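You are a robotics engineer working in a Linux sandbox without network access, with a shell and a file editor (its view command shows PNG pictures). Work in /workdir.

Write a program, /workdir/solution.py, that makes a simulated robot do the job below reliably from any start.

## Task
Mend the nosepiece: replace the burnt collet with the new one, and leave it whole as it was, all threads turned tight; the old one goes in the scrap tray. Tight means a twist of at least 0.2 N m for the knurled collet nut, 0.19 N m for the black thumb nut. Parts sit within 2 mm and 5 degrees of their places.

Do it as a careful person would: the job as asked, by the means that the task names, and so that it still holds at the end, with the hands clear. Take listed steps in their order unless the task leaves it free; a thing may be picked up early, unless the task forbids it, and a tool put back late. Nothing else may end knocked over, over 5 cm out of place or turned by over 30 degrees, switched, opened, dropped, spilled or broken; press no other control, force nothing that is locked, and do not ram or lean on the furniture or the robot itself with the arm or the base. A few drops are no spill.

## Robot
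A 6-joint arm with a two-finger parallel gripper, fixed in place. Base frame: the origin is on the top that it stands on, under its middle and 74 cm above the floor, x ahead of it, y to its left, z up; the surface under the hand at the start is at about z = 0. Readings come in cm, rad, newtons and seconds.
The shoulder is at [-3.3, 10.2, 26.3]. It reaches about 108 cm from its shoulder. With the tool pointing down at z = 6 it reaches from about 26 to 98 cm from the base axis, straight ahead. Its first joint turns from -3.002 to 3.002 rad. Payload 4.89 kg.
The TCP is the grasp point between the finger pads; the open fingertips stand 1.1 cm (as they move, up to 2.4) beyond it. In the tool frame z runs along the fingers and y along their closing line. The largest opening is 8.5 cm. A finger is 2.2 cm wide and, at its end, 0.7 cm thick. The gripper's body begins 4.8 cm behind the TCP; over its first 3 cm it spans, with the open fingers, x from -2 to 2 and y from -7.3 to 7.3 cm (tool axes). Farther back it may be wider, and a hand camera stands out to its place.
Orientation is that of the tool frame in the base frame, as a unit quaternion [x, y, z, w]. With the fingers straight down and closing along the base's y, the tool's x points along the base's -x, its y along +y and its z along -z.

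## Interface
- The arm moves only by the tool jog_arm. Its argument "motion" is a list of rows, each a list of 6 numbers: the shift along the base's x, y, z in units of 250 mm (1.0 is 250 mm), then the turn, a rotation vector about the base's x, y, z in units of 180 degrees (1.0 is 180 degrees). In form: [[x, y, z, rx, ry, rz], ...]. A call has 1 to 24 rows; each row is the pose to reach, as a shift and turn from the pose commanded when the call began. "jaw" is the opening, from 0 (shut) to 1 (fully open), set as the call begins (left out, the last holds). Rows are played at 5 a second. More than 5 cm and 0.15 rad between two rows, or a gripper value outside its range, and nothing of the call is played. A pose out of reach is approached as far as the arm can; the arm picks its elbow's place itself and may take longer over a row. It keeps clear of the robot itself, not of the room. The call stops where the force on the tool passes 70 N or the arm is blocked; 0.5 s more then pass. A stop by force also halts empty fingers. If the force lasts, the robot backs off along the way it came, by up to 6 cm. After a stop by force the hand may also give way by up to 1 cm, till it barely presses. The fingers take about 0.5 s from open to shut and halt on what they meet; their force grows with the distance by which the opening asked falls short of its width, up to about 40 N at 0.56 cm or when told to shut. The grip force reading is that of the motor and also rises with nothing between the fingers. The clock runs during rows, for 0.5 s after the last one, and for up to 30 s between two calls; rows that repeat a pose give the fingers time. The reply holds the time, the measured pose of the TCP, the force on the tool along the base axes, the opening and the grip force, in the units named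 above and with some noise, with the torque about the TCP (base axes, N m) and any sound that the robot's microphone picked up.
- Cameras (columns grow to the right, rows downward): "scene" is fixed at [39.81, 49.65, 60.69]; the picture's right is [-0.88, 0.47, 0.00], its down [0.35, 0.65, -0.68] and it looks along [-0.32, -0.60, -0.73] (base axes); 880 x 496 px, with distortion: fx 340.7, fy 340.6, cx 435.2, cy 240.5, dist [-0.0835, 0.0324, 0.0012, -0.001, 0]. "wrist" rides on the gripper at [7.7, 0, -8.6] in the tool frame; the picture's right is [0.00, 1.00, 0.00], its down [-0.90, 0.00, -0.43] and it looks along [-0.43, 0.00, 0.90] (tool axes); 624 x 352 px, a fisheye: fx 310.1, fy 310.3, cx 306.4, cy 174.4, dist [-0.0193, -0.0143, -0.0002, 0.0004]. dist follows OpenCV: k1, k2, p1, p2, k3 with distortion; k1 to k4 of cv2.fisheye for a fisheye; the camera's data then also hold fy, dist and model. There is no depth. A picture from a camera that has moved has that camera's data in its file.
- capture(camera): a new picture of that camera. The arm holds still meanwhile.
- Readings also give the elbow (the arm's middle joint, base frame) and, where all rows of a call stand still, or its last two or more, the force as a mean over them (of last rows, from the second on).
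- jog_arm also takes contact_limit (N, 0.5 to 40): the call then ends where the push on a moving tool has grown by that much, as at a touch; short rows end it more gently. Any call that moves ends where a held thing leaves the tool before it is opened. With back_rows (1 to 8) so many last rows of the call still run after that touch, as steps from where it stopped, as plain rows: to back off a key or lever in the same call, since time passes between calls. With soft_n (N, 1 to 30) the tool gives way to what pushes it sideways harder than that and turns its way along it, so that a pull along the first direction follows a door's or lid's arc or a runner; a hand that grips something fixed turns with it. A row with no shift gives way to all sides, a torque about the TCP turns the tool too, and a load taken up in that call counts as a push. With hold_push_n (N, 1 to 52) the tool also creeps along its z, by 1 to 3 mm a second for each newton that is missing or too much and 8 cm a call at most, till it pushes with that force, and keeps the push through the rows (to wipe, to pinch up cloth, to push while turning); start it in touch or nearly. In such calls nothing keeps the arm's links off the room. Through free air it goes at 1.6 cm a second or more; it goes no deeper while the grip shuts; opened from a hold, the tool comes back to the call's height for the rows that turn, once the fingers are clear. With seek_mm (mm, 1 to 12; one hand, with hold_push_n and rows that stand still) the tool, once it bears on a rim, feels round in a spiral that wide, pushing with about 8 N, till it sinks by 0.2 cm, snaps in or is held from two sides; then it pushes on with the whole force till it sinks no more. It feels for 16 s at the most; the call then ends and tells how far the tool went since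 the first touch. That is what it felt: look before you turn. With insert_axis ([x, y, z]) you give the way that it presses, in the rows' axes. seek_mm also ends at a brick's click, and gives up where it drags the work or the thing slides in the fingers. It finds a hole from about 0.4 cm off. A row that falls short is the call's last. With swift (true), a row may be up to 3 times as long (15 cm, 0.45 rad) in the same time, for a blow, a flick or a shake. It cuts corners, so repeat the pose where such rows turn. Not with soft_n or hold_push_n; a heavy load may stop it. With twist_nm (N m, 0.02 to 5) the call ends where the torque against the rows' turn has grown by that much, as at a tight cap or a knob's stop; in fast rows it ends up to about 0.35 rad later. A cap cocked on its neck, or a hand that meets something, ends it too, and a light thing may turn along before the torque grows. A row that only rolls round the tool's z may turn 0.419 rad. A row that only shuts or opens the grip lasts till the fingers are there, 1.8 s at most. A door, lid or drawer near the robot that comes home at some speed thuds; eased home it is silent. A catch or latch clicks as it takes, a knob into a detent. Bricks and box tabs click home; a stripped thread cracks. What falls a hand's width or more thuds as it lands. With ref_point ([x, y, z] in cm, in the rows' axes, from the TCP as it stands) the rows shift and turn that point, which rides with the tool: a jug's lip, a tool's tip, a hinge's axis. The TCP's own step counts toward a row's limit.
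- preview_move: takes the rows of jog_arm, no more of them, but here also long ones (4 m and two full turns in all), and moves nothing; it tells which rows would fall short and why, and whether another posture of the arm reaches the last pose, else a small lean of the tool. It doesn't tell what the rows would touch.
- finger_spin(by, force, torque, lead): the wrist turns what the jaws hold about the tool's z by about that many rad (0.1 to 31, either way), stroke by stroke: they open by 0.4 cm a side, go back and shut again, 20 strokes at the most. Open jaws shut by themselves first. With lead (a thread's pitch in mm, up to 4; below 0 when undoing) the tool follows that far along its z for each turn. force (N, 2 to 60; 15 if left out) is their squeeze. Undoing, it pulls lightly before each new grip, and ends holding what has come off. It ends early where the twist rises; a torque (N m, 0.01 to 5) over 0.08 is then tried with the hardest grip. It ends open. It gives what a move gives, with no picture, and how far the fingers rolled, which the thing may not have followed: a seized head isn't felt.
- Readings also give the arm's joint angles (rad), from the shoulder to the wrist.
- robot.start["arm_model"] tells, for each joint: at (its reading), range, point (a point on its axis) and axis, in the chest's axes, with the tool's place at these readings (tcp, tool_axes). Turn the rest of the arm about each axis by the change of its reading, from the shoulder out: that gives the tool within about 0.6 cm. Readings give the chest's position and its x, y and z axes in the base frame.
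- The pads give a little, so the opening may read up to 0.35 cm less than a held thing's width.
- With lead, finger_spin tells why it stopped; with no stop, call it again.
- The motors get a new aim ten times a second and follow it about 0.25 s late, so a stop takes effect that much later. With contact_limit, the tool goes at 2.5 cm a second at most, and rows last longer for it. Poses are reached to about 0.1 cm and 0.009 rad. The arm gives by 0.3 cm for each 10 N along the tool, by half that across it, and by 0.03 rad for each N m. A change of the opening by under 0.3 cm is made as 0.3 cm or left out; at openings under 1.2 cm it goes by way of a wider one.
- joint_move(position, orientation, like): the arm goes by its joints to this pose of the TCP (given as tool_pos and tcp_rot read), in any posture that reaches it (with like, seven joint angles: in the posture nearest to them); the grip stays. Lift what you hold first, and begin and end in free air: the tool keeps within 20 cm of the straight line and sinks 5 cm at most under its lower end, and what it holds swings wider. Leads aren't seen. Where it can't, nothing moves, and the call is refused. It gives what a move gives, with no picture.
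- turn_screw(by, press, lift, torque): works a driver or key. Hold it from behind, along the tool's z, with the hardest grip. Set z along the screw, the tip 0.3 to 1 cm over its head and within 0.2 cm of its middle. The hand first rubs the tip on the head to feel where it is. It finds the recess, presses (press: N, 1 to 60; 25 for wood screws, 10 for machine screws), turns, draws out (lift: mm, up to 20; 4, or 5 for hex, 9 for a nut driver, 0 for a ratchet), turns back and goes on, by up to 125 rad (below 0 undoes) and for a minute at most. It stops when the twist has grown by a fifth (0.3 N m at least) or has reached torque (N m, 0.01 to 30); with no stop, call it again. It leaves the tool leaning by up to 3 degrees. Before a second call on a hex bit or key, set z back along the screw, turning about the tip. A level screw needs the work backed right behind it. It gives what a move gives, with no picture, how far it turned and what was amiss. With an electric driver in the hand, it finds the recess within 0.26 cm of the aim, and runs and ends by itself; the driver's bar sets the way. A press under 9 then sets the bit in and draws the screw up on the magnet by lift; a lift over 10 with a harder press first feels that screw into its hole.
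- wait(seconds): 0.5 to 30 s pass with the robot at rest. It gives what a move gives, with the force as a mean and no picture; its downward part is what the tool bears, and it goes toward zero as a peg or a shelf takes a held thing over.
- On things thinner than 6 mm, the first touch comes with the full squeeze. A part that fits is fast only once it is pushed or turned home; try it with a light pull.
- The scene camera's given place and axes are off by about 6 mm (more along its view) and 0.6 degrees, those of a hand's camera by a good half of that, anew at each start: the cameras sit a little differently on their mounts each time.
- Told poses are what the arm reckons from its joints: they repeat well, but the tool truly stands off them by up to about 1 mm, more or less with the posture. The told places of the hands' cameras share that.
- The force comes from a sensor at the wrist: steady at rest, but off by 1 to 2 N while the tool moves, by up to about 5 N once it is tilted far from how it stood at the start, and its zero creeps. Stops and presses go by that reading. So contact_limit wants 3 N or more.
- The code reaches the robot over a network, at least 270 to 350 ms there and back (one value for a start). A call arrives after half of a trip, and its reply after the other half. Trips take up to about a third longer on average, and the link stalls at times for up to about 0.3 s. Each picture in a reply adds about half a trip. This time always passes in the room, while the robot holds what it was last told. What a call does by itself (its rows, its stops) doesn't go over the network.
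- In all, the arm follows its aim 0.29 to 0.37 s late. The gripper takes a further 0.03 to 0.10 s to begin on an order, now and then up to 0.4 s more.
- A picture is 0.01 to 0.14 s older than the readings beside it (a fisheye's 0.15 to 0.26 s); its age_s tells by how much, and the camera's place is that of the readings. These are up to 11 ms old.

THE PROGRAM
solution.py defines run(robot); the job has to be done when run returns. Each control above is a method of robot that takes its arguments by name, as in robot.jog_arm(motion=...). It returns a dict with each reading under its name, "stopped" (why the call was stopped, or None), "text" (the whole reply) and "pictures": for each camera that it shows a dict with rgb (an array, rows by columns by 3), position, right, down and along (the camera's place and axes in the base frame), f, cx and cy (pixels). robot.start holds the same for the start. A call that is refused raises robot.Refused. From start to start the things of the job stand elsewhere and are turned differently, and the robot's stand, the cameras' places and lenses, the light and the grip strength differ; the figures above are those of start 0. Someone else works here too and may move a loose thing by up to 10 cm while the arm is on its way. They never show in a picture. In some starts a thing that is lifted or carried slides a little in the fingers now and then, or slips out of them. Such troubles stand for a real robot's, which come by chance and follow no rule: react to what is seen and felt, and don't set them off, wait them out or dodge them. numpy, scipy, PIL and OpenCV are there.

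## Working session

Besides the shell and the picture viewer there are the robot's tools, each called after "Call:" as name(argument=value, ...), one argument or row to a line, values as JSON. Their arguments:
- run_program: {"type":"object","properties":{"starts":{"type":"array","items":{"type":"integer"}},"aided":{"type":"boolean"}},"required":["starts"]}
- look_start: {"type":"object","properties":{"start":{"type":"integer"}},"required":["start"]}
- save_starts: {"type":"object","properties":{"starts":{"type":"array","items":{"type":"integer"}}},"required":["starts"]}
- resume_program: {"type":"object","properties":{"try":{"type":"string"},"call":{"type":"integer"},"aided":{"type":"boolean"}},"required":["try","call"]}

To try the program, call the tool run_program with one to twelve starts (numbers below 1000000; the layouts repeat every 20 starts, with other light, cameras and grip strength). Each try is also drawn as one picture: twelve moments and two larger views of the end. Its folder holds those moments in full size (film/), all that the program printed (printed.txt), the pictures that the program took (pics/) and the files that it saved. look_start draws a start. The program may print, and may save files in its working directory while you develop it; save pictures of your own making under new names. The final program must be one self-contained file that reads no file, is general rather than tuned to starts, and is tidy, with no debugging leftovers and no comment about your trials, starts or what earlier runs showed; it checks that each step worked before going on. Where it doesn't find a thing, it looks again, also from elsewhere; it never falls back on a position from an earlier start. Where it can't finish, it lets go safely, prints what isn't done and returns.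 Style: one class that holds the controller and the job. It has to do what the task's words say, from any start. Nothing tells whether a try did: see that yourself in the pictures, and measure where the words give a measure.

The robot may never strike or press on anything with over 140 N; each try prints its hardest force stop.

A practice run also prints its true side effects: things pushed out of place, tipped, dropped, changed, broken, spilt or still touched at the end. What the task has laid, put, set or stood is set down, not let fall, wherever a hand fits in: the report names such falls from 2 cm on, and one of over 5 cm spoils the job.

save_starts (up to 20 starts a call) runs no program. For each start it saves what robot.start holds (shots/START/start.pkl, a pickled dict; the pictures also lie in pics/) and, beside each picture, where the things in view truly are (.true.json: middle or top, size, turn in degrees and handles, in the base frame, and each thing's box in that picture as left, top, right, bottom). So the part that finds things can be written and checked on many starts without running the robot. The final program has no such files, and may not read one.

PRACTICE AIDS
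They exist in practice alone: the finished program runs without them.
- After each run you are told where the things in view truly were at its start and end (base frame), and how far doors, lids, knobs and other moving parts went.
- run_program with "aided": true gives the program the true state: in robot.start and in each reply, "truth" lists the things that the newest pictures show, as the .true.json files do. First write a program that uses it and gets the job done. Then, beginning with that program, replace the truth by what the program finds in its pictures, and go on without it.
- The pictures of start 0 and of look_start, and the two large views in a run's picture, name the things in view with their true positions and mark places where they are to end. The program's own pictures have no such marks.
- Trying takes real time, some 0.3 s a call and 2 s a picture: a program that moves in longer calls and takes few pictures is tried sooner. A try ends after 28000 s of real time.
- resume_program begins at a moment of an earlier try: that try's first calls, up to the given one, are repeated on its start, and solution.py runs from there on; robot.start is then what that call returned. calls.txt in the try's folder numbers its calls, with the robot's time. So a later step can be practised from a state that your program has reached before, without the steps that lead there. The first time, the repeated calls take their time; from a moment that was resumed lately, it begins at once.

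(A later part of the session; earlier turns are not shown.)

```bash
cd /workdir && sed -n 430,846p src/c_job.py
```

```text
        places = moved(self.stand, [[0, -3, 0], [0, -22, 0], [-22, -12, 0], [22, -12, 0], [-20, 10, 0], [20, 10, 0]])
        for place in places if thing.last is None else [thing.last, *places]:
            views = [self.view(shot) for shot in self.circle_round(place, 20.0, 2.0)]
            if any(self.inspect(thing, pose) for pose in self.sightings(thing, views, place, 32)[:3]):
                return
        raise RuntimeError(f"the {thing.name} is nowhere to be seen")

    def still_there(self, thing):
        """Whether the thing is at its noted pose, as far as a picture from where the hand is can tell."""
        view, screen = self.look(), joined(self.things(thing))
        if len(visible_edges(view, thing.shape, thing.pose, screen)[0]) < 25:
            return True
        pose = adjust([view], thing.shape, thing.pose, (0.3, 0.3, 0, 0, 0, 0.05), (7, 4, 2), screen=screen)[0]
        shift = norm(middle_of(thing.shape, pose) - middle_of(thing.shape, thing.pose))
        return shift < 0.3 and agreement([view], thing.shape, pose, thing.paint, screen) > 0.7 * GOOD_FIT

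    def measure_slide(self):
        """See how far the held part has slid down between the fingers, and note its new grip."""
        part, pose = self.held, self.tool @ self.grip
        starts = [raised(pose, -slide) for slide in np.arange(0, 2.0, 0.25)]
        score, seen = best_fit([self.look()], part.shape, part.paint, starts, (0.08, 0.08, 0.08, 0, 0, 0))
        slide = pose[2, 3] - seen[2, 3]
        if score < GOOD_FIT or slide < 0.25:
            return 0.0
        self.grip = inv(self.tool) @ raised(pose, -slide)
        return slide

    # ------------------------------------------------------------ picking up and setting down

    def ways_to_grip(self, part):
        """Tool orientations for a loose part, each with its width and a line that the pads should cover."""
        axis, middle = part.pose[:3, 2], middle_of(part.shape, part.pose)
        band = moved(part.pose, np.outer(np.linspace(*part.band, 15), UP))
        if part is self.foot:
            grips = [(part.pose[:3, 1], part.width, band)]
        elif abs(axis[2]) > 0.95:
            grips = [(unit(np.cross(axis, heading(yaw))), part.width, band) for yaw in all_round(24)[:12]]
        else:
            grips = [(rotation(axis * roll) @ unit(np.cross(UP, axis)), part.width, band) for roll in (0, -0.3, 0.3)]
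            grips += [(axis, part.shape.corners[:, 2].max(), middle + np.outer(np.linspace(-0.4, 0.4, 15), UP))]
        for closing, width, line in grips:
            plumb = unit(closing * closing[2] - UP)
            aligned = np.arctan2(np.cross(plumb, -axis) @ closing, plumb @ -axis) if line is band else 0.0
            for lean in {aligned if abs(aligned) < np.pi / 4 else 0.0, *np.radians([-45, -15, 0, 15, 45])}:
                pointing = rotation(closing * lean) @ plumb
                if angle_between(pointing, -UP) < LEAN_LIMIT:
                    for side in (closing, -closing):
                        yield np.c_[np.cross(side, pointing), side, pointing], width, line

    def grasps(self, part):
        """Tool poses and widths that would hold a loose part, each with its merit; best is to get it upright."""
        deepest = np.mean(part.band) - part.pinch
        for turn, width, line in self.ways_to_grip(part):
            tip, pads = tip_length(width), np.vstack(finger_blocks(width)[::4])
            rough = frame(line.mean(0) - tip * turn[:, 2], turn)
            if not self.can_take(rough):
                continue
            pitch, upward = pitch_of(inv(rough) @ part.pose), upward_of(inv(rough) @ part.pose)
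            merit = 0.1 * turn[2, 0] - abs(turn[2, 1]) - 2 * pitch - (width != part.width)
            merit -= 0.03 * abs(self.wrist_at(rough))
            for short, aside in block((0, -0.9, 0), (1.35, 0.9, 0), 0.16)[::2, :2]:
                tool = rough @ frame([aside, 0, deepest - short])
                grip, under = inv(tool) @ part.pose, moved(inv(tool), line)
                cover = np.mean((abs(under[:, 0]) < 1.05) & (under[:, 2] < tip - 0.08)) * norm(line[-1] - line[0])
                drop = max(0.0, (moved(grip, part.shape.corners) @ upward).min() + 0.1 - (pads @ upward).min())
                near = moved(inv(grip), pads)
                on_shoulder = width == part.width and (near[norm(near[:, :2], axis=1) < 0.9, 2] < part.shoulder).any()
                if cover > 0.45 and drop < 0.5 and not on_shoulder:
                    yield merit + 0.8 * min(cover, 1.0) - 0.3 * (short + abs(aside) + drop), tool, width

    def plan_grasp(self, part):
        """The best grasp that touches nothing else and hasn't missed before."""
        tight, roomy = self.terrain(0.15, part), self.terrain(1.0, part)
        best = (-np.inf, None, None)
        for merit, tool, width in sorted(self.grasps(part), key=lambda grasp: -grasp[0]):
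            if merit < best[0]:
                break
            swept = block((-1.1, -width / 2, tip_length(width) - 0.8), (1.1, width / 2, tip_length(width)), 0.35)
            points = np.vstack([swept, hand_points(width + 1.1)])
            touching = self.intrusion(tight, tool, points, 0.1)
            merit -= 4 * np.log1p(10 * touching) + 0.1 * np.log1p(min(self.intrusion(roomy, tool, points, 0.1), 1e4))
            merit -= 2 * sum(norm(tool[:3, 3] - miss[:3, 3]) < 1.5 and abs(tool[:3, 1] @ miss[:3, 1]) > 0.9
                             and tool[:3, 2] @ miss[:3, 2] > 0.9 for miss in part.misses)
            if touching < 20 and merit > best[0]:
                best = merit, tool, width
        if best[1] is None:
            raise RuntimeError(f"the {part.name} lies where it can't be gripped")
        return best[1:]

    def pick(self, part):
        """Take up a loose part where it was just seen; what lies next to it may have been shoved aside."""
        for other in (self.tray, self.holder):
            if other.pose is not None and self.is_near(part, other.shape, other.pose, 1.5):
                self.inspect(other, other.pose)
        tool, width = self.plan_grasp(part)
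        part.misses.append(tool)
        self.set_opening(width + 1.1)
        above = self.clear_above(tool)
        self.travel(above)
        self.settle(above)
        if not self.still_there(part):
            raise InterruptedError(f"the {part.name} has moved")
        if self.feel(tool[2, 3] - self.tool[2, 3], 5, step=0.5):
            raise InterruptedError(f"the hand met something on its way to the {part.name}")
        self.settle(tool)
        if not self.still_there(part):
            raise InterruptedError(f"the {part.name} has moved")
        grip = inv(self.tool) @ part.pose
        grip[1, 3] = (inv(tool) @ part.pose)[1, 3]
        self.close_on(part, width)
        self.hold(part, grip)
        part.misses.clear()
        self.feel(1.5, 20, step=0.5)

    def resting_tool(self, spot, terrain):
        """A tool pose that rests the held part on a spot and keeps clear of the terrain, or None.

        A part that is laid on its side gets room at its top end for the grasp that will stand it up.
        """
        part, points, tools = self.held, hand_points(self.held_width + 1.1), []
        level = rotation(swing(upward_of(self.grip), -UP))
        for yaw in all_round(24) + bearing(self.stand[:3, 0]):
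            pose = resting(part.shape, attitude(yaw) @ level @ self.grip[:3, :3], spot)
            tool = pose @ inv(self.grip)
            tool = raised(tool, max(0.0, spot[2] - moved(tool, finger_blocks(self.held_width)[0])[:, 2].min()))
            needed, top = [tool], pose[:3, 2]
            if abs(top[2]) < 0.5 and part is not self.burnt:
                turn = attitude(bearing(top) + np.pi, np.cross(UP, top) * np.pi / 4)
                needed.append(frame(spot + 3 * UP + 2 * top, turn))
            if self.can_take(tool) and all(within_reach(need) and not self.intrusion(terrain, need, points, -0.3)
                                           for need in needed):
                tools.append(tool)
        return min(tools, key=lambda tool: abs(self.wrist_at(tool)), default=None)

    def free_spots(self):
        """Spots beside and before the stand with room for the held part.

        First come those nearest to the hand or, if that is over the stand, to the part's berth.
        """
        terrain, here = self.terrain(1.0), (self.tool @ self.grip)[:3, 3] * [1, 1, 0]
        aim = moved(self.stand, self.held.berth) if norm(here - self.stand[:3, 3]) < 7 else here
        room = cv2.distanceTransform((terrain == 0).astype(np.uint8), cv2.DIST_L2, 3) * MAP_CELL
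        spots = moved(self.stand, block((-22, -28, 0), (22, 0, 0), 1.001)[::2]) * [1, 1, 0]
        spots = spots[(self.at(self.inland, spots) > 8) & (norm(spots, axis=1) < EASY_REACH)]
        for gap in (0.9,) if pitch_of(self.grip) < 0.12 else (4.0, 2.5, 0.9):
            for spot in spots[np.argsort(norm(spots - aim, axis=1))]:
                tool = self.resting_tool(spot, terrain) if self.at(room, spot) > gap else None
                if tool is not None and self.at(room, moved(tool @ self.grip, self.held.shape.corners)).min() > gap:
                    yield spot, tool

    def looks_bare(self, spot):
        """Whether a picture shows none of the loose things' colours round a spot under the held part."""
        view, held = self.look(), (self.held.shape, self.tool @ self.grip)
        patch = ground_grid(spot, 8, 0.4).reshape(-1, 3)
        near = norm(patch[:, None, :2] - moved(held[1], held[0].edges[:, :3])[:, :2], axis=2).min(1) < 1.8
        patch = patch[near & (self.at(self.terrain(1.0), patch) == 0)]
        pixels = project(view, patch[~hidden(joined([held, *self.things()]), patch, view.pose[:3, 3])])
        return sum(sample(paint_map(view, paint), pixels).sum() for paint in ("black", "copper", "brass", "red")) < 12

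    def set_down(self, tool):
        """From high over a tool pose, lower the held part till it stands, and let go; tells whether it got there."""
        tool = raised(tool, self.measure_slide())
        if not self.feel(tool[2, 3] + 1.0 - self.tool[2, 3], 5, step=0.5):
            self.feel(-1.8, 4, step=0.3)
        arrived = self.tool[2, 3] < tool[2, 3] + 0.7
        if arrived:
            self.release()
        self.move(self.clear_above(raised(tool, 3.0)))
        return arrived

    def park(self, part):
        """Set the held part down on a bare piece of the bench."""
        for attempt in range(7):
            spot, tool = next(self.free_spots(), (None, None))
            if spot is None:
                break
            self.travel(self.clear_above(tool))
            if (attempt > 2 or self.looks_bare(spot)) and self.set_down(tool):
                return
            cv2.circle(self.ground, self.cells(spot).tolist(), round(2 / MAP_CELL), 0.05, -1)
        raise RuntimeError(f"there is no room to set the {part.name} down")

    # ------------------------------------------------------------ work at the stand

    def axial_grip(self, part):
        """The part's pose in the tool frame when it is gripped upright on its axis."""
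        return frame(UP * (tip_length(part.width) + part.pinch), POINTING_DOWN)

    def regrip(self, nut, wrist):
        """Open, wind the wrist to an angle over the nut's axis, and close again."""
        self.set_opening(nut.width + 1.0)
        self.roll(self.wrist - wrist)
        seated = (self.seat(nut) @ inv(self.axial_grip(nut)))[:3, 3]
        self.move(frame([*seated[:2], max(self.tool[2, 3], seated[2] - 0.2)], attitude(yaw_and_lean(self.tool)[0])))
        self.rest_force, rest_torque = self.force, self.state["wrist_torque"][2]
        self.close_on(nut, nut.width)
        return rest_torque

    def comes_free(self):
        """Try the gripped nut with a light pull; the hand stays up if it follows."""
        pull = 0.3 + 0.03 * np.clip(self.force - self.rest_force, -5, 10)
        self.shift(pull)
        if self.force - self.rest_force > -2.5:
            return True
        self.shift(-0.3)
        return False

    def take_off(self, part):
        """Grip a part on the stand, undo its thread if it has one, and lift it clear."""
        tool = frame([*self.seat(part)[:2, 3], part.pose[2, 3]], self.stand[:3, :3]) @ inv(self.axial_grip(part))
        if abs(self.wrist_at(tool)) > np.pi / 2:
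            tool = tool @ frame(turn=UP * np.pi)
        self.move(self.clear_above(self.tool))
        self.set_opening(part.width + 1.1)
        self.travel(self.clear_above(tool))
        self.settle(self.clear_above(tool))
        if self.feel(tool[2, 3] - self.tool[2, 3], 6, step=0.5):
            part.mounted = False
            raise InterruptedError(f"the hand met something on its way to the {part.name}")
        self.settle(tool)
        if part.lead:
            for _ in range(10):
                self.regrip(part, WRIST_LIMIT)
                self.roll(self.wrist + WRIST_LIMIT, part.lead)
                if self.comes_free():
                    break
            self.hold(part, self.axial_grip(part))
        else:
            grip = inv(self.tool) @ part.pose
            self.close_on(part, part.width)
            self.hold(part, grip)
        part.mounted = False
        if self.feel(part.rim + 0.6 - (self.tool @ self.grip)[2, 3], 20, step=0.4):
            self.release()
            raise InterruptedError(f"the {part.name} did not come off")

    def take(self, part):
        if not self.held:
            (self.take_off if part.mounted else self.pick)(part)

    def take_upright(self, part):
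        """Get a part into the fingers, upright; one that lies or stands on its head is turned first."""
        for _ in range(7):
            self.take(part)
            if pitch_of(self.grip) < 0.12:
                return
            self.park(part)
            self.locate(part)
        raise RuntimeError(f"the {part.name} could not be set upright")

    def over_seat(self, part, nudge, height):
        """The tool pose that holds the part upright over its seat, its underside at a height."""
        level, seat = rotation(swing(self.grip[:3, 2], -UP)), self.seat(part)
        spot = np.r_[seat[:2, 3], height] + nudge
        if part.lead:
            turns = [self.upright_tool(spot, -WRIST_LIMIT)[:3, :3] @ level]
        else:
            yaw = bearing(seat[:3, 0]) - bearing(POINTING_DOWN @ level @ self.grip[:3, 0]) * (part is self.foot)
            turns = [attitude(yaw + half) @ level for half in (0, np.pi)]
        tools = [frame(spot, turn @ self.grip[:3, :3]) @ inv(self.grip) for turn in turns]
        return min(tools, key=lambda tool: abs(self.wrist_at(tool)))

    def gauge_grip(self, part):
        """Touch the held part on the stand's rim to tell how far it stands out of the fingers."""
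        tool = self.over_seat(part, NUDGES[0], part.rim + 0.8)
        self.move(frame(0.75 * tool[:3, 1]) @ tool)
        if self.feel(-1.5, 4):
            self.grip = raised(self.grip, (self.tool @ self.grip)[2, 3] - part.rim)
        self.move(raised(self.tool, 0.8))

    def lower_onto_seat(self, part):
        """Lower the held part onto the stand, trying spots round its seat; yields each time that it goes in."""
        self.travel(self.clear_above(self.over_seat(part, NUDGES[0], part.rim + 1.5)))
        for attempt, nudge in enumerate(NUDGES):
            if attempt % 4 == 0 and self.measure_slide():
                self.gauge_grip(part)
            self.settle(self.over_seat(part, nudge, part.rim + 0.45))
            self.rest_force = self.force
            for limit in (5, 8):
                self.feel(part.seat[2] - 0.5 - (self.tool @ self.grip)[2, 3], limit)
                height = (self.tool @ self.grip)[2, 3]
                if height < part.caught or height > part.rim - 0.4:
                    break
            if height < part.caught:
                yield
            self.feel(part.rim + 0.45 - (self.tool @ self.grip)[2, 3], 25, step=0.4)
        self.park(part)
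        raise InterruptedError(f"the {part.name} would not go on")

    def is_seated(self, part):
        return not self.held and norm(part.pose[:3, 3] - self.seat(part)[:3, 3]) < 0.2 and tilt_of(part.pose) < 0.05

    def check_seated(self, part):
        self.move(self.clear_above(self.tool))
        part.pose = self.seat(part)
        self.locate(part)
        if not self.is_seated(part):
            raise InterruptedError(f"the {part.name} does not sit in its place")

    def start_thread(self, nut):
        """Press the held nut on lightly and give it a first turn about the thread; tells whether it caught."""
        self.shift(-0.15)
        axis, start = frame(self.seat(nut)[:3, 3]), self.tool
        angles = -np.arange(0.13, WRIST_LIMIT - self.wrist, 0.13)
        poses = [axis @ frame(UP * angle * nut.lead / (2 * np.pi), UP * angle) @ inv(axis) @ start for angle in angles]
        if self.follow(poses + poses[-1:] * 2, twist_nm=0.15):
            return not self.comes_free()
        self.move(start)
        return False

    def tighten(self, nut):
        """Turn a snug nut on in small steps; gives the greatest twist that it took over three of them."""
        rest_torque, twists = self.regrip(nut, 0.0), [0.0, 0.0]
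        while len(twists) < 30 and np.mean(twists[-2:]) < TORQUE_AIM:
            self.roll(-0.04)
            twists.append(self.state["wrist_torque"][2] - rest_torque)
        return np.convolve(twists, np.ones(3) / 3).max()

    # ------------------------------------------------------------ the job

    def set_aside(self, part):
        """Get a part off the stand and onto the bench."""
        if self.held or self.is_near(part, STAND, self.stand, 0.8):
            self.take(part)
            self.park(part)

    def in_tray(self, part):
        return (abs(moved(inv(self.tray.pose), middle_of(part.shape, part.pose))) < [6.0, 4.5, 2.8]).all()

    def scrap(self, part):
        """Set a part down in the scrap tray, unless it is there."""
        self.locate(self.tray)
        if not self.held and self.in_tray(part):
            return
        self.take(part)
        tool = self.resting_tool(moved(self.tray.pose, 0.4 * UP), self.terrain(0.3))
        if tool is None:
            self.park(part)
            raise InterruptedError(f"the {part.name} has to be gripped anew")
        self.travel(self.clear_above(raised(tool, 8.0)))
        if not (self.still_there(self.tray) and self.set_down(tool)):
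            raise InterruptedError("the scrap tray has moved")
        self.locate(part)
        if not self.in_tray(part):
            raise InterruptedError(f"the {part.name} is not in the tray")

    def put_on(self, part):
        """Put the collet or the foot in its place, unless it is there."""
        if not self.is_seated(part):
            self.take_upright(part)
            next(self.lower_onto_seat(part))
            self.shift(-0.2)
            self.shift(0.2)
            self.release()
            self.check_seated(part)

    def screw_on(self, nut):
        """Start a nut on its thread, run it down and turn it tight."""
        self.take_upright(nut)
        next(True for _ in self.lower_onto_seat(nut) if self.start_thread(nut))
        self.release()
        self.shift((nut.pose @ inv(self.axial_grip(nut)))[2, 3] - self.tool[2, 3])
        torque = 0.0
        for _ in range(12):
            self.regrip(nut, -WRIST_LIMIT)
            if not self.roll(self.wrist - WRIST_LIMIT, nut.lead, twist_nm=0.12):
                torque = max(torque, self.tighten(nut))
                if torque > TORQUE_SURE:
                    break
        self.set_opening(nut.width + 1.1)
        self.check_seated(nut)
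        if torque < TORQUE_LEAST:
            raise RuntimeError(f"the {nut.name} could not be turned tight")

    def handle(self, part, step):
        """Do a step with a part, looking for it and beginning again where something goes wrong."""
        for _ in range(12):
            try:
                if not (self.held or part.mounted):
                    self.locate(part)
                return step(part)
            except InterruptedError as trouble:
                print(f"Trying again: {trouble}.")
        raise RuntimeError(f"the {part.name} could not be handled")

    def let_go(self):
        """Set down what is held, on a bare spot or else right below, and take the hand clear."""
        with suppress(*self.troubles):
            if self.held:
                self.park(self.held)
        with suppress(*self.troubles):
            if self.held:
                self.feel(-self.tool[2, 3], 4, step=0.5)
                self.release()
        with suppress(*self.troubles):
            self.feel(max(0.1, 25 - self.tool[2, 3]), 20, step=2.0)

    def run(self):
        steps = [(f"take the {part.name} off", part, self.set_aside) for part in self.assembly[:-1]]
        steps += [("put the burnt collet in the scrap tray", self.burnt, self.scrap),
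                  ("put the new collet in", self.new, self.put_on),
                  ("screw the collet nut on", self.collet_nut, self.screw_on),
                  ("put the foot on", self.foot, self.put_on)]
        steps += [(f"screw the {nut.name} on", nut, self.screw_on) for nut in self.thumb_nuts]
        steps += [("see that the burnt collet is still in the tray", self.burnt, self.scrap)]
        try:
            self.survey()
            while steps:
                self.handle(*steps[0][1:])
                print(f"Done: {steps.pop(0)[0]}.")
        except self.troubles as trouble:
            print(f"Stopped: {trouble}. Not done: {'; '.join(step[0] for step in steps)}.")
        self.let_go()


def run(robot):
    Mender(robot).run()
```

```bash
cd /workdir && cat dev/tail.py dev/x_recover.py dev/x_drop.py dev/x_full.py dev/ov.py
```

```text
# ================================================================ development only
import pickle, time, sys
np.set_printoptions(precision=2, suppress=True, linewidth=200)
NAMES = {"left thumb nut": "black thumb nut", "right thumb nut": "black thumb nut", "foot": "aluminium foot", "collet nut": "knurled collet nut",
         "burnt collet": "burnt collet", "new collet": "new collet", "scrap tray": "gun scrap", "collet holder": "white collet holder"}
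LOG = open("log.txt", "w")
def log(*a):
    LOG.write(" ".join(str(x) for x in a) + "\n"); LOG.flush()
class Dev(Mender):
    n = 0; truth = []; calls = 0
    def shoot(self):
        r = self.robot.capture(camera="wrist"); self.truth = r.get("truth", []); self.n += 1
        shot = r["pictures"]["wrist"], [moved(self.tool, p) for p in finger_blocks(self.state["gripper_width"])]
        pickle.dump(dict(pic=shot[0], tool=self.tool, width=self.state["gripper_width"], truth=self.truth, mount=self.mount, bench=self.bench, stand=self.stand,
                         held=self.held and self.held.name, grip=self.grip, who=[sys._getframe(i).f_code.co_name for i in range(1, 4)],
                         wrist=self.wrist, poses={t.name: t.pose for t in (*self.assembly, self.new, self.tray, self.holder)}), open("s%03d.pkl" % self.n, "wb"))
        return shot
    def say(self, *a): log("t%5.0f s%03d" % (self.state["clock"], self.n), *a)
    def versus(self, thing, pose):
        if pose is None: return "None"
        m = middle_of(thing.shape, pose); c = [t for t in self.truth if t["name"] == NAMES[thing.name]]
        own = "at %s tilt %.0f" % (moved(inv(self.stand), m), np.degrees(tilt_of(pose)))
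        if not c: return own + " (no truth)"
        t = min(c, key=lambda t: norm(np.array(t.get("centre", t.get("top"))) - m))
        return own + " err %s true tilt %s" % (m - t.get("centre", t.get("top")), t.get("tilt"))
    def identify(self, thing, views, poses):
        t0 = time.time(); score, pose = super().identify(thing, views, poses)
        if score > 0.2 or sys._getframe(1).f_code.co_name == "inspect": self.say("  identify" if sys._getframe(1).f_code.co_name == "inspect" else "  sight", thing.name, "%.2f" % score, self.versus(thing, pose), "n%d %.1fs" % (len(poses), time.time() - t0))
        return score, pose
    def still_there(self, thing):
        ok = super().still_there(thing); self.say("  still", thing.name, ok, self.versus(thing, thing.pose)); return ok
    def measure_slide(self):
        r = super().measure_slide()
        self.say("  slide", self.held.name, "%.2f" % r, self.versus(self.held, self.tool @ self.grip)); return r
    def feel(self, rise, limit, step=0.2):
        r = super().feel(rise, limit, step)
        if r: self.say("  felt", limit, "z %.2f" % self.tool[2, 3], "base %.2f" % (self.tool @ self.grip)[2, 3] if self.held else "", self.state["contact_force"])
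        return r
    def comes_free(self):
        f = self.force; self.fs = []; r = super().comes_free(); self.say("  free?", r, "before %.1f pull %.1f rest %.1f z %.2f" % (f, self.fs[0], self.rest_force, self.tool[2, 3])); return r
    fs = []
    def shift(self, rise):
        super().shift(rise); self.fs.append(self.force)
    def tighten(self, nut):
        self.ts = []; r = super().tighten(nut); self.say("  tighten %.2f wrist %.2f z %.2f" % (r, self.wrist, self.tool[2, 3]), np.array(self.ts)); return r
    ts = []
    def roll(self, *a, **k):
        r = super().roll(*a, **k); self.ts.append(self.state["wrist_torque"][2]); return r
    def plan_grasp(self, part):
        t0 = time.time(); tool, w = super().plan_grasp(part); g = inv(tool) @ part.pose
        self.say("  plan", part.name, "w", w, "z %.2f" % tool[2, 3], "slant %.0f" % np.degrees(angle_between(tool[:3, 2], -UP)), "pitch %.0f" % np.degrees(pitch_of(g)), g[:3, 3], "q6 %.2f" % self.wrist_at(tool),
                 "intr %.2f" % self.intrusion(self.terrain(0.15, part), tool, hand_points(w + 1.1), 0.1), "%.1fs" % (time.time() - t0)); return tool, w
    def gauge_grip(self, part):
        g = self.grip; super().gauge_grip(part); self.say("  gauge", g[:3, 3], "->", self.grip[:3, 3])
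    def release(self):
        p = self.held; super().release(); self.say("  release", p.name, "at", moved(inv(self.stand), middle_of(p.shape, p.pose)), "tilt %.0f" % np.degrees(tilt_of(p.pose)))
    def settle(self, goal):
        super().settle(goal); e = inv(goal) @ self.tool; a = Rotation.from_matrix(e[:3, :3]).magnitude()
        if norm(e[:2, 3]) > 0.04 or a > 0.008: self.say("  settle left", e[:3, 3], "%.3f" % a)
    def jog(self, rows, **o):
        self.calls += 1; r = super().jog(rows, **o)
        if not r and not ("contact_limit" in o or "twist_nm" in o): self.say("  STOP", self.state["stopped"][:200], self.tool[:3, 3])
        return r
    def handle(self, part, finish):
        self.say("==", finish.__name__, part.name, "calls", self.calls); return super().handle(part, finish)
    def survey(self):
        t0 = time.time(); super().survey(); f = [t for t in self.truth if t["name"] == "aluminium foot"]
        self.say("survey %.0fs" % (time.time() - t0), "stand", self.stand[:3, 3], "yaw %.2f" % np.degrees(bearing(self.stand[:3, 0])), f and f[0]["centre"], "mount", self.mount[:3, 3], np.degrees(Rotation.from_matrix(self.mount[:3, :3]).as_rotvec()))
        pickle.dump((self.ground[::5, ::5].astype(np.float16), self.inland[::5, ::5].astype(np.float16)), open("ground.pkl", "wb"))
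        t = self.terrain(0.0); cv2.imwrite("ground.png", cv2.applyColorMap((np.sqrt(t / 31) * 255).clip(0, 255).astype(np.uint8), cv2.COLORMAP_JET)[::-1] // np.where(self.inland[::-1, :, None] > 0, 1, 2).astype(np.uint8))
_print = print
def print(*a):
    log("PRINT", *a)
    if not str(a[0]).startswith("Done"): _print(*a)
def guarded(f):
    import traceback
    try: f()
    except Exception:
        log(traceback.format_exc()); _print(traceback.format_exc()[-330:])
import random
class Recover(Dev):
    """practice only: drops one part over and over on its way and gets it upright in the hand again"""
    def drop(self, part):
        self.travel(self.clear_above(self.over_seat(part, NUDGES[0], part.rim + 1.5)))
        b = moved(self.stand, part.berth) - self.seat(part)[:3, 3]; b[2] = 0
        d = unit(b) * random.uniform(0.6, 4.5 if "thumb" in part.name else 7.5) + np.r_[np.random.randn(2) * 0.2, 0]
        self.move(frame(d) @ self.tool); self.held = None
        self.say("  DROP", part.name, moved(inv(self.stand), self.tool[:3, 3]))
        self.set_opening(self.held_width + 0.8)
        part.pose, part.last, part.mounted = None, self.tool[:3, 3], False
    def both(self, part): self.take_upright(part); self.drop(part)
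    def run(self):
        self.survey()
        kind = int(open_kind(self))
        part = [self.thumb_nuts[0], self.thumb_nuts[1], self.collet_nut, self.foot, self.new][kind]
        if kind in (2, 3):
            for p in self.thumb_nuts: self.handle(p, self.set_aside)
        if kind == 2: self.handle(self.foot, self.set_aside)
        n = 0
        try:
            while self.state["clock"] < 1500:
                self.handle(part, self.both); n += 1
        except self.troubles as t: print("Stopped", t)
        _print(part.name, "drops", n); self.let_go()
def open_kind(m):
    import os
    return random.choice([0, 1, 1, 2, 3, 3, 4, 4])
KIND = None
def run(robot):
    guarded(Recover(robot).run)

import random
class Drop(Dev):
    """practice only: lets go of carried parts at random moments, to exercise the recovery"""
    drops = 0
    def follow(self, poses, **o):
        who = sys._getframe(1).f_code.co_name
        if self.held and who == "travel" and sys._getframe(2).f_code.co_name in ("park", "scrap", "lower_onto_seat") and self.drops < 7 and random.random() < 0.3:
            k = random.randint(0, len(poses) - 1); part = self.held; self.drops += 1
            super().follow(poses[:k + 1]); self.held = None
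            self.say("  DROP", part.name, moved(inv(self.stand), self.tool[:3, 3]))
            super().follow(poses[k:k + 4], jaw=(self.held_width + 0.7) / 8.5)
            part.pose, part.last, part.mounted = None, self.tool[:3, 3], False
            self.set_opening(0)
            raise InterruptedError("dropped " + part.name)
        return super().follow(poses, **o)
def run(robot):
    guarded(Drop(robot).run)
def run(robot):
    guarded(Dev(robot).run)
"""overlay helper for s###.pkl shots"""
import sys, pickle, glob, numpy as np, cv2
sys.path.insert(0, '/workdir/dev')
from core import *
import core
def load(path):
    return pickle.load(open(path, 'rb'))
def view_of(s, mount=None, bench=None):
    fingers = [moved(s['tool'], p) for p in finger_blocks(s['width'])]
    b = s['bench'] if bench is None else bench
    return make_view(s['pic'], s['mount'] if mount is None else mount, BENCH_COLOUR*150 if b is None else b, fingers)
def crop(s, v, things, centre, half=60, scale=5, dots=True):
    c = project(v, np.array([centre], float))[0].round().astype(int)
    img = cv2.copyMakeBorder(s['pic']['rgb'][..., ::-1], 400, 400, 400, 400, cv2.BORDER_CONSTANT)
    c = np.clip(c, -300, 900)
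    x0, y0 = c[0] - half, min(c[1], 650) - half
    im = cv2.resize(img[y0+400:y0+400+2*half, x0+400:x0+400+2*half], None, fx=scale, fy=scale, interpolation=cv2.INTER_CUBIC)
    if dots:
        for k, (shape, pose) in enumerate(things):
            _, px, n = visible_edges(v, shape, pose)
            if len(px) == 0: continue
            off, tr = edge_search(v, px, n, 1.5)
            for p, o, t in zip(px, off, tr):
                q = ((p - [x0, y0] + 0.5) * scale).astype(int)
                good = t * np.exp(-(o/1.1)**2) > 0.4
                cv2.circle(im, tuple(q.tolist()), 1, (0, 255, 0) if good else (255, 0, 255), -1)
    return im
def tile(ims, cols):
    h, w = ims[0].shape[:2]
    ims = [cv2.resize(i, (w, h)) for i in ims]
    while len(ims) % cols: ims.append(np.zeros_like(ims[0]))
    return np.vstack([np.hstack(ims[i:i+cols]) for i in range(0, len(ims), cols)])
class FakeRobot:
    Refused = type('Refused', (Exception,), {})
    def __init__(self, s):
        self.start = dict(tool_pos=s['tool'][:3, 3], tcp_rot=Rotation.from_matrix(s['tool'][:3, :3]).as_quat(), gripper_width=s['width'])
        self.start['joint angles'] = [0]*7
def mender_of(s, run=None):
    m = Mender(FakeRobot(s)); m.mount, m.bench, m.stand = s['mount'], s['bench'], s['stand']; m.map_centre = m.stand[:3, 3].copy()
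    t = s['tool']; o = (t[:3, 3] - 24*t[:3, 2])*[1, 1, 0]
    m.state['joint angles'][-1] = s.get('wrist', np.arctan2(o@t[:3, 1], -o@t[:3, 0]))
    n = round(2*MAP_SPAN/MAP_CELL) + 1
    m.ground = np.zeros((n, n), np.float32); m.inland = np.full((n, n), 20, np.float32)
    if run: m.ground, m.inland = (cv2.resize(c.astype(np.float32), (n, n), interpolation=cv2.INTER_NEAREST) for c in load(run + '/ground.pkl'))
    m.by_name = {t.name: t for t in (*m.assembly, m.new, m.tray, m.holder)}
    for k, p in s['poses'].items(): m.by_name[k].pose = p
    if s['held']: m.held, m.grip, m.held_width = m.by_name[s['held']], s['grip'], s['width']
    return m
```

```bash
cd /workdir && for s in 4 8 7; do echo "=== $s"; grep -v "settle left\|free?\|still.*True" runs/020_start$s/log.txt | cut -c1-190 | tail -28; done
```

```text
=== 4
t  195 s014   sight left thumb nut 0.39 at [ 8.41 10.26  2.41] tilt 114 err [ -3.61 -10.21  -6.11] true tilt 0 n14 1.9s
t  216 s017   identify left thumb nut 0.63 at [-10.89  -0.07   1.14] tilt 0 err [-0.04  0.05  0.1 ] true tilt 0 n37 1.5s
t  216 s017 == set_aside right thumb nut calls 78
t  338 s019   slide right thumb nut 0.00 at [11.02  0.02  7.06] tilt 0 err [-0.03  0.02  0.14] true tilt 1
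t  345 s019   felt 4 z 3.38 base 0.20 [-0.2, 0.5, 0.6]
t  346 s019   release right thumb nut at [10.97  0.03  1.22] tilt 0
t  348 s019 == both foot calls 138
t  373 s019   DROP foot [ 0.2  -2.53 13.15]
t  375 s019 == both foot calls 155
t  393 s022   sight foot 0.79 at [-1.33 -6.16  1.67] tilt 12 err [0.   0.02 0.04] true tilt 13 n16 3.4s
t  393 s022   sight foot 0.41 at [  3.03 -37.4    1.77] tilt 129 err [-4.41 31.25  0.16] true tilt 13 n8 1.9s
t  413 s025   identify foot 0.77 at [-1.35 -6.15  1.68] tilt 13 err [0.02 0.01 0.05] true tilt 13 n39 6.1s
t  413 s025   plan foot w 3.4 z 3.26 slant 13 pitch 0 [0.15 0.   2.51] q6 -0.41 intr 0.00 0.4s
t  445 s027   DROP foot [-0.33 -1.41 13.18]
t  447 s027 == both foot calls 181
t  464 s030   sight foot 0.66 at [ -3.22 -18.69   0.9 ] tilt 0 err [-0.03  0.15 -0.02] true tilt 0 n16 2.9s
t  464 s030   sight foot 0.45 at [19.98 -1.04  0.9 ] tilt 180 err [-23.21 -17.53  -0.  ] true tilt 0 n16 1.5s
t  464 s030   sight foot 0.33 at [-0.83 12.29  7.06] tilt 84 err [ -2.37 -30.83   6.12] true tilt 0 n16 1.2s
t  488 s033   identify foot 0.72 at [ -3.26 -18.64   0.96] tilt 0 err [0.01 0.1  0.04] true tilt 0 n37 3.5s
t  488 s033   plan foot w 3.4 z 2.60 slant 0 pitch 0 [-0.    0.    2.51] q6 0.62 intr 0.00 0.3s
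t  524 s035   DROP foot [-0.26 -7.58 13.15]
t  525 s035 == both foot calls 208
t  542 s038   sight foot 0.78 at [ 0.03 -8.26  0.98] tilt 0 err [-0.06  0.01  0.06] true tilt 0 n16 1.1s
t  542 s038   sight foot 0.81 at [21.13 -3.45  0.89] tilt 0 err [-21.15  -4.83  -0.01] true tilt 0 n16 1.1s
t  542 s038   sight foot 0.35 at [-0.35 10.65  9.18] tilt 86 err [  0.36 -18.9    8.24] true tilt 0 n16 1.1s
t  565 s041   identify foot 0.51 at [19.65 -0.6   0.78] tilt 163 err [-19.68  -7.67  -0.12] true tilt 0 n37 2.9s
t  583 s044   identify collet holder 0.47 at [19.96 -2.04  1.  ] tilt 0 err [0.01 0.06 0.  ] true tilt 0 n37 2.5s
PRINT Stopped the foot lies where it can't be gripped
=== 8
t  478 s030   plan foot w 3.4 z 3.08 slant 9 pitch 0 [ 0.   -0.    2.51] q6 -0.47 intr 0.00 0.6s
t  509 s032   DROP foot [-0.3  -3.62 13.18]
t  511 s032 == both foot calls 205
t  528 s035   sight foot 0.75 at [  1.76 -10.09   1.33] tilt 0 err [-0.09  0.1   0.04] true tilt 5 n16 1.6s
t  528 s035   sight foot 0.51 at [20.74 -0.96  0.86] tilt 0 err [-19.05  -9.06  -0.41] true tilt 5 n16 1.7s
t  528 s035   sight foot 0.45 at [11.22 19.77  5.95] tilt 87 err [ -9.49 -29.78   4.63] true tilt 5 n16 1.8s
t  552 s038   identify foot 0.71 at [  1.76 -10.04   1.36] tilt 5 err [-0.09  0.05  0.07] true tilt 5 n39 3.7s
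t  552 s038   plan foot w 3.4 z 3.03 slant 5 pitch 0 [0.   0.   2.51] q6 -0.87 intr 0.00 0.4s
t  585 s040   DROP foot [-0.23 -7.   13.13]
t  586 s040 == both foot calls 231
t  604 s043   sight foot 0.81 at [  0.54 -11.21   0.92] tilt 0 err [-0.08  0.12  0.02] true tilt 0 n16 1.5s
t  604 s043   sight foot 0.22 at [ 15.4  -34.85   3.27] tilt 153 err [-14.97  23.73   2.44] true tilt 0 n5 0.8s
t  604 s043   sight foot 0.71 at [20.22 -3.26  0.61] tilt 180 err [-19.74  -7.86  -0.26] true tilt 0 n16 2.2s
t  626 s046   identify foot 0.75 at [  0.55 -11.21   0.89] tilt 0 err [-0.08  0.12  0.  ] true tilt 0 n39 2.3s
t  626 s046   plan foot w 3.4 z 2.56 slant 0 pitch 0 [0.   0.   2.51] q6 -0.37 intr 0.00 0.2s
t  658 s048   DROP foot [ 0.37 -2.94 13.2 ]
t  659 s048 == both foot calls 257
t  676 s051   sight foot 0.28 at [  1.07 -35.58   3.32] tilt 124 err [ 4.56 20.79  1.96] true tilt 113 n6 1.3s
t  676 s051   sight foot 0.48 at [11.16 19.1   6.44] tilt 88 err [ -5.42 -33.91   5.02] true tilt 113 n16 2.8s
t  699 s054   identify foot 0.19 at [10.36 19.55  7.51] tilt 88 err [ -4.62 -34.37   6.09] true tilt 113 n37 6.1s
t  719 s057   sight foot 0.47 at [20.93 -1.08  0.96] tilt 0 err [-15.25 -13.74  -0.41] true tilt 113 n16 1.7s
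t  740 s060   identify foot 0.26 at [19.65 -3.11  1.62] tilt 5 err [-13.97 -11.71   0.25] true tilt 113 n37 3.9s
t  760 s063   sight foot 0.49 at [20.38 -3.41  0.73] tilt 163 err [-14.7  -11.41  -0.64] true tilt 113 n16 1.5s
t  760 s063   sight foot 0.20 at [ 0.79 -5.37  7.  ] tilt 91 err [ 4.9  -9.43  5.6 ] true tilt 113 n16 1.1s
t  760 s063   sight foot 0.26 at [20.32 -3.62  0.93] tilt 173 err [-14.64 -11.2   -0.44] true tilt 113 n16 1.3s
t  783 s066   identify foot 0.42 at [20.29 -2.96  0.5 ] tilt 173 err [-14.61 -11.86  -0.87] true tilt 113 n37 2.9s
t  801 s069   identify collet holder 0.45 at [19.99 -2.02  0.97] tilt 0 err [-0.11  0.09  0.  ] true tilt 0 n37 2.6s
PRINT Stopped the foot lies where it can't be gripped
=== 7
t 1326 s122   plan foot w 3.4 z 2.71 slant 45 pitch 45 [ 1.22 -0.    2.53] q6 -0.03 intr 3.58 0.2s
t 1347 s123   felt 5 z 3.00  [0.4, -1.9, -0.6]
PRINT Trying again: the hand met something on its way to the foot.
t 1367 s126   identify foot 0.80 at [ 0.34 -8.45  0.92] tilt 0 err [-0.01 -0.12  0.01] true tilt 0 n39 2.7s
t 1367 s126   plan foot w 3.4 z 2.88 slant 15 pitch 15 [1.02 0.   2.65] q6 -0.03 intr 3.68 0.3s
t 1387 s127   felt 5 z 3.10  [-0.2, -0.3, 0.9]
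PRINT Trying again: the hand met something on its way to the foot.
t 1405 s130   identify foot 0.81 at [ 0.34 -8.46  0.95] tilt 0 err [-0.01 -0.11  0.03] true tilt 0 n39 3.2s
t 1405 s130   plan foot w 3.4 z 2.91 slant 15 pitch 15 [-1.02  0.    2.65] q6 -0.03 intr 4.16 0.3s
t 1425 s131   felt 5 z 3.10  [0.5, 0.7, 1.1]
PRINT Trying again: the hand met something on its way to the foot.
t 1443 s134   identify foot 0.80 at [ 0.35 -8.45  0.94] tilt 0 err [-0.01 -0.11  0.02] true tilt 0 n39 2.2s
t 1443 s134   plan foot w 3.4 z 2.72 slant 45 pitch 45 [1.22 0.   2.53] q6 -0.03 intr 3.31 0.3s
t 1464 s135   felt 5 z 2.98  [0.1, -2.5, -0.5]
PRINT Trying again: the hand met something on its way to the foot.
t 1484 s138   identify foot 0.79 at [ 0.36 -8.45  0.92] tilt 0 err [-0.03 -0.12  0.  ] true tilt 0 n39 2.6s
t 1484 s138   plan foot w 3.4 z 2.45 slant 15 pitch 15 [ 0.63 -0.    2.65] q6 -0.03 intr 11.04 0.3s
t 1503 s139   felt 5 z 3.08  [0.5, 2.5, 0.7]
PRINT Trying again: the hand met something on its way to the foot.
t 1522 s142   identify foot 0.80 at [ 0.34 -8.45  0.93] tilt 0 err [-0.01 -0.12  0.02] true tilt 0 n39 2.5s
t 1522 s142   plan foot w 3.4 z 2.89 slant 15 pitch 15 [ 1.02 -0.    2.65] q6 -0.04 intr 3.50 0.3s
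t 1536 s143   felt 5 z 3.10  [-0.1, -0.3, 0.6]
PRINT Trying again: the hand met something on its way to the foot.
t 1555 s146   identify foot 0.81 at [ 0.34 -8.45  0.93] tilt 0 err [-0.01 -0.11  0.02] true tilt 0 n39 3.2s
t 1555 s146   plan foot w 3.4 z 2.89 slant 15 pitch 15 [-1.02  0.    2.65] q6 -0.03 intr 4.45 0.3s
t 1575 s147   felt 5 z 3.11  [-0.3, 0.9, 1.6]
PRINT Trying again: the hand met something on its way to the foot.
PRINT Stopped the foot could not be handled
```

```bash
cd /workdir && for s in 6 14 11; do echo "=== $s"; grep -v "settle left\|free?\|still.*True" runs/020_start$s/log.txt | cut -c1-190 | tail -28; done
```

```text
=== 6
t  826 s074   sight foot 0.27 at [20.47  0.21  6.53] tilt 96 err [-20.46 -10.88   3.77] true tilt 90 n16 1.6s
t  826 s074   sight foot 0.26 at [24.38  0.12  1.43] tilt 162 err [-24.36 -10.79  -1.33] true tilt 90 n16 1.7s
t  849 s077   identify foot 0.34 at [16.43 -8.08  1.78] tilt 16 err [-16.43  -2.58  -0.97] true tilt 90 n37 2.5s
t  869 s080   sight foot 0.23 at [ 8.49 -7.76  8.34] tilt 83 err [-8.5  -2.89  5.59] true tilt 90 n16 1.6s
t  869 s080   sight foot 0.38 at [-32.86  21.22   2.04] tilt 125 err [ 32.91 -31.78  -0.73] true tilt 90 n16 1.8s
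t  869 s080   sight foot 0.43 at [-38.28  21.79   5.61] tilt 77 err [ 38.34 -32.35   2.84] true tilt 90 n16 1.7s
t  869 s080   sight foot 0.33 at [-5.5  16.67  6.99] tilt 95 err [  5.54 -27.29   4.21] true tilt 90 n16 1.3s
t  890 s083   identify foot 0.36 at [-34.1   22.1    0.97] tilt 158 err [ 34.16 -32.66  -1.8 ] true tilt 90 n37 2.6s
t  904 s086   identify foot 0.39 at [-33.96  22.18   1.26] tilt 147 err [ 34.02 -32.73  -1.51] true tilt 90 n37 1.9s
t  923 s089   identify foot 0.21 at [ 2.73 18.57  6.04] tilt 83 err [ -2.68 -29.2    3.25] true tilt 90 n37 2.5s
t  944 s092   sight foot 0.20 at [17.16 -8.26  2.5 ] tilt 9 err [-17.16  -2.4   -0.25] true tilt 90 n16 1.4s
t  944 s092   sight foot 0.31 at [ 48.61 -35.42   5.64] tilt 101 err [-48.66  24.69   2.92] true tilt 90 n16 1.3s
t  944 s092   sight foot 0.43 at [-2.13 14.23  3.73] tilt 18 err [  2.18 -24.85   0.95] true tilt 90 n16 1.3s
t  968 s095   identify foot 0.25 at [ 3.95 22.12  8.34] tilt 88 err [ -3.89 -32.76   5.55] true tilt 90 n37 1.9s
t  990 s098   identify foot 0.12 at [ 60.26 -23.36   5.81] tilt 77 err [-60.29  12.61   3.06] true tilt 90 n37 1.8s
t 1013 s101   sight foot 0.28 at [12.31 -4.91  3.62] tilt 180 err [-12.3   -5.74   0.86] true tilt 90 n16 1.5s
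t 1013 s101   sight foot 0.42 at [ 3.24 31.72  8.57] tilt 98 err [ -3.17 -42.36   5.76] true tilt 90 n16 1.1s
t 1013 s101   sight foot 0.20 at [12.65 -5.33  6.73] tilt 104 err [-12.65  -5.33   3.98] true tilt 90 n16 1.0s
t 1013 s101   sight foot 0.26 at [  5.83 -10.14   2.6 ] tilt 135 err [-5.84 -0.49 -0.14] true tilt 90 n15 0.9s
t 1031 s104   identify foot 0.36 at [ 3.12 31.65  2.46] tilt 140 err [ -3.04 -42.28  -0.34] true tilt 90 n37 3.1s
t 1052 s107   sight foot 0.28 at [ 4.53 -2.77  7.53] tilt 100 err [-4.52 -7.87  4.78] true tilt 90 n16 1.1s
t 1052 s107   sight foot 0.30 at [16.28 -8.    1.32] tilt 180 err [-16.28  -2.65  -1.43] true tilt 90 n16 2.1s
t 1052 s107   sight foot 0.30 at [-1.53 -2.82  6.38] tilt 95 err [ 1.53 -7.8   3.63] true tilt 90 n16 1.3s
t 1052 s107   sight foot 0.22 at [-0.13  0.01  7.82] tilt 8 err [  0.14 -10.65   5.06] true tilt 90 n2 0.3s
t 1076 s110   identify foot 0.17 at [-2.89 -4.38  5.67] tilt 91 err [ 2.89 -6.24  2.93] true tilt 90 n39 2.8s
t 1094 s113   identify foot 0.35 at [17.01 -5.96  0.86] tilt 180 err [-17.01  -4.7   -1.89] true tilt 90 n37 2.6s
t 1113 s116   identify foot 0.30 at [17.47 -6.01  0.65] tilt 180 err [-17.47  -4.65  -2.1 ] true tilt 90 n39 3.5s
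PRINT Stopped the foot is nowhere to be seen
=== 14
t  742 s062   identify foot 0.26 at [-12.95  15.78  10.55] tilt 94 err [ 13.05 -23.89   8.2 ] true tilt 86 n37 2.9s
t  755 s065   identify foot 0.23 at [-22.49  13.     8.51] tilt 85 err [ 22.58 -21.1    6.16] true tilt 86 n37 2.7s
t  775 s068   sight foot 0.26 at [-7.76 18.36  7.36] tilt 85 err [  7.86 -26.46   5.01] true tilt 86 n16 1.5s
t  775 s068   sight foot 0.23 at [-0.98 -4.95  7.33] tilt 85 err [ 1.06 -3.16  5.01] true tilt 86 n16 1.3s
t  775 s068   sight foot 0.20 at [  4.2  -37.04   2.08] tilt 65 err [-4.15 28.93 -0.19] true tilt 86 n16 1.3s
t  775 s068   sight foot 0.41 at [  5.14 -35.21   6.21] tilt 77 err [-5.08 27.1   3.94] true tilt 86 n16 1.7s
t  775 s068   sight foot 0.29 at [-0.92 -4.62  7.08] tilt 84 err [ 1.   -3.49  4.76] true tilt 86 n16 2.3s
t  775 s068   sight foot 0.21 at [ 0.38 -0.18  7.79] tilt 25 err [-0.29 -7.94  5.46] true tilt 86 n2 0.3s
t  799 s071   identify foot 0.03 at [  5.33 -34.67   5.86] tilt 77 err [-5.28 26.55  3.58] true tilt 86 n2 0.2s
t  817 s074   identify foot 0.17 at [ 0.1  -7.7   6.51] tilt 86 err [-0.03 -0.41  4.2 ] true tilt 86 n39 2.8s
t  836 s077   sight foot 0.55 at [-2.17 19.51  6.73] tilt 88 err [  2.27 -27.62   4.38] true tilt 86 n16 1.0s
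t  836 s077   sight foot 0.43 at [ 47.51 -35.25   6.24] tilt 72 err [-47.46  27.1    3.99] true tilt 86 n16 0.7s
t  860 s080   identify foot 0.28 at [-2.88 21.99  6.21] tilt 86 err [  2.98 -30.09   3.86] true tilt 86 n37 2.6s
t  884 s083   identify foot 0.13 at [ 59.56 -23.76   3.78] tilt 27 err [-59.5   15.6    1.53] true tilt 86 n37 2.2s
t  905 s086   sight foot 0.21 at [ 0.71 -8.68  5.91] tilt 82 err [-0.63  0.57  3.6 ] true tilt 86 n16 2.0s
t  905 s086   sight foot 0.33 at [12.12 -2.15  8.65] tilt 80 err [-12.04  -5.97   6.34] true tilt 86 n16 1.8s
t  905 s086   sight foot 0.29 at [-2.91 22.58  6.77] tilt 83 err [  3.01 -30.69   4.41] true tilt 86 n16 1.6s
t  905 s086   sight foot 0.35 at [-2.48 -3.77  6.89] tilt 92 err [ 2.56 -4.34  4.57] true tilt 86 n16 1.3s
t  905 s086   sight foot 0.21 at [ 2.64 -4.36  5.78] tilt 83 err [-2.56 -3.75  3.46] true tilt 86 n16 1.3s
t  905 s086   sight foot 0.32 at [-1.39  0.26  9.44] tilt 8 err [ 1.48 -8.38  7.12] true tilt 86 n2 0.3s
t  930 s089   identify foot 0.18 at [ 0.02 -7.66  6.46] tilt 88 err [ 0.06 -0.45  4.15] true tilt 86 n39 2.0s
t  949 s092   identify foot 0.33 at [20.29 -3.12  1.77] tilt 8 err [-20.21  -5.    -0.53] true tilt 86 n37 2.2s
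t  967 s095   identify foot 0.16 at [-0.06  0.09  7.57] tilt 6 err [ 0.15 -8.2   5.24] true tilt 86 n39 2.5s
t  987 s098   sight foot 0.26 at [-6.41 32.03  7.5 ] tilt 42 err [  6.52 -40.14   5.14] true tilt 86 n16 1.2s
t  987 s098   sight foot 0.30 at [20.43 -3.5   1.45] tilt 8 err [-20.35  -4.62  -0.86] true tilt 86 n16 1.2s
t  987 s098   sight foot 0.26 at [ 3.29 -3.5   6.91] tilt 92 err [-3.21 -4.61  4.59] true tilt 86 n16 1.4s
t 1010 s101   identify foot 0.21 at [19.66 -0.89  0.78] tilt 175 err [-19.58  -7.23  -1.52] true tilt 86 n37 2.1s
PRINT Stopped the foot is nowhere to be seen
=== 11
t   25 s005   sight scrap tray 0.69 at [14.31 18.05  1.53] tilt 0 err [0.24 0.21 1.1 ] true tilt None n12 2.1s
t   25 s005   sight collet holder 0.64 at [20.02 -1.98  1.11] tilt 0 err [-0.02  0.02  0.  ] true tilt 0 n9 3.6s
t   25 s005   sight collet holder 0.26 at [17.3   0.69  1.11] tilt 0 err [ 2.71 -2.64  0.  ] true tilt 0 n1 0.4s
t   25 s005   sight collet holder 0.29 at [17.31 -4.66  1.11] tilt 0 err [2.68 2.71 0.  ] true tilt 0 n3 1.4s
t   25 s005   sight new collet 0.65 at [3.55 5.81 1.97] tilt 0 err [ 0.07  0.08 -0.05] true tilt 0 n16 4.7s
t   56 s009 survey 66s stand [74.99  0.09 -0.06] yaw -179.96 [75.0, 0.0, 7.6] mount [-0.03  0.22 -0.22] [-0.17 -0.31 -0.1 ]
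t   56 s009 == both new collet calls 12
t   73 s012   identify new collet 0.70 at [3.57 5.8  2.02] tilt 0 err [ 0.03  0.08 -0.05] true tilt 0 n37 1.8s
t   73 s012   plan new collet w 1.2 z 4.63 slant 0 pitch 0 [0.   0.   4.68] q6 1.01 intr 0.00 2.8s
PRINT Trying again: the new collet slipped out of the fingers.
t  118 s017   sight new collet 0.46 at [-6.57 20.77  0.62] tilt 96 err [ 0.07 -0.08 -0.29] true tilt 97 n16 1.0s
t  140 s020   identify new collet 0.20 at [-6.6  20.59  0.79] tilt 95 err [ 0.11  0.1  -0.12] true tilt 97 n37 1.9s
t  159 s023   sight new collet 0.51 at [-6.57 20.69  0.79] tilt 95 err [ 0.08 -0.   -0.12] true tilt 97 n16 0.8s
t  181 s026   identify new collet 0.17 at [-6.29 20.66  5.01] tilt 180 err [-0.2   0.02  4.1 ] true tilt 97 n37 1.9s
t  218 s032   sight new collet 0.52 at [-6.91 18.56  3.5 ] tilt 166 err [0.42 2.12 2.59] true tilt 97 n16 2.0s
t  232 s035   identify new collet 0.25 at [-6.62 18.66  2.98] tilt 162 err [0.13 2.03 2.08] true tilt 97 n37 1.7s
t  250 s038   sight new collet 0.38 at [-6.28 19.02  1.14] tilt 123 err [-0.22  1.67  0.23] true tilt 97 n16 0.6s
t  250 s038   sight new collet 0.56 at [-6.36 20.24  1.13] tilt 95 err [-0.13  0.44  0.22] true tilt 97 n16 0.8s
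t  273 s041   identify new collet 0.22 at [-6.52 20.54  0.68] tilt 96 err [ 0.03  0.15 -0.23] true tilt 97 n37 1.8s
t  291 s044   identify new collet 0.23 at [-6.51 20.54  0.71] tilt 97 err [ 0.02  0.14 -0.2 ] true tilt 97 n37 2.4s
t  307 s047   sight new collet 0.35 at [-15.85  32.68   3.51] tilt 123 err [  9.37 -11.99   2.57] true tilt 97 n16 0.9s
t  307 s047   sight new collet 0.24 at [-15.03  28.6    3.79] tilt 78 err [ 8.54 -7.91  2.85] true tilt 97 n16 0.9s
t  307 s047   sight new collet 0.22 at [-9.33 23.73  1.82] tilt 171 err [ 2.84 -3.04  0.9 ] true tilt 97 n16 1.0s
t  321 s050   identify new collet 0.22 at [-15.88  31.96   1.41] tilt 45 err [  9.39 -11.26   0.47] true tilt 97 n37 1.9s
t  341 s053   sight new collet 0.38 at [-6.58 20.59  0.77] tilt 96 err [ 0.09  0.1  -0.14] true tilt 97 n16 1.1s
t  363 s056   identify new collet 0.20 at [-6.45 20.59  0.83] tilt 99 err [-0.04  0.09 -0.08] true tilt 97 n37 1.7s
PRINT Stopped the new collet is nowhere to be seen
```

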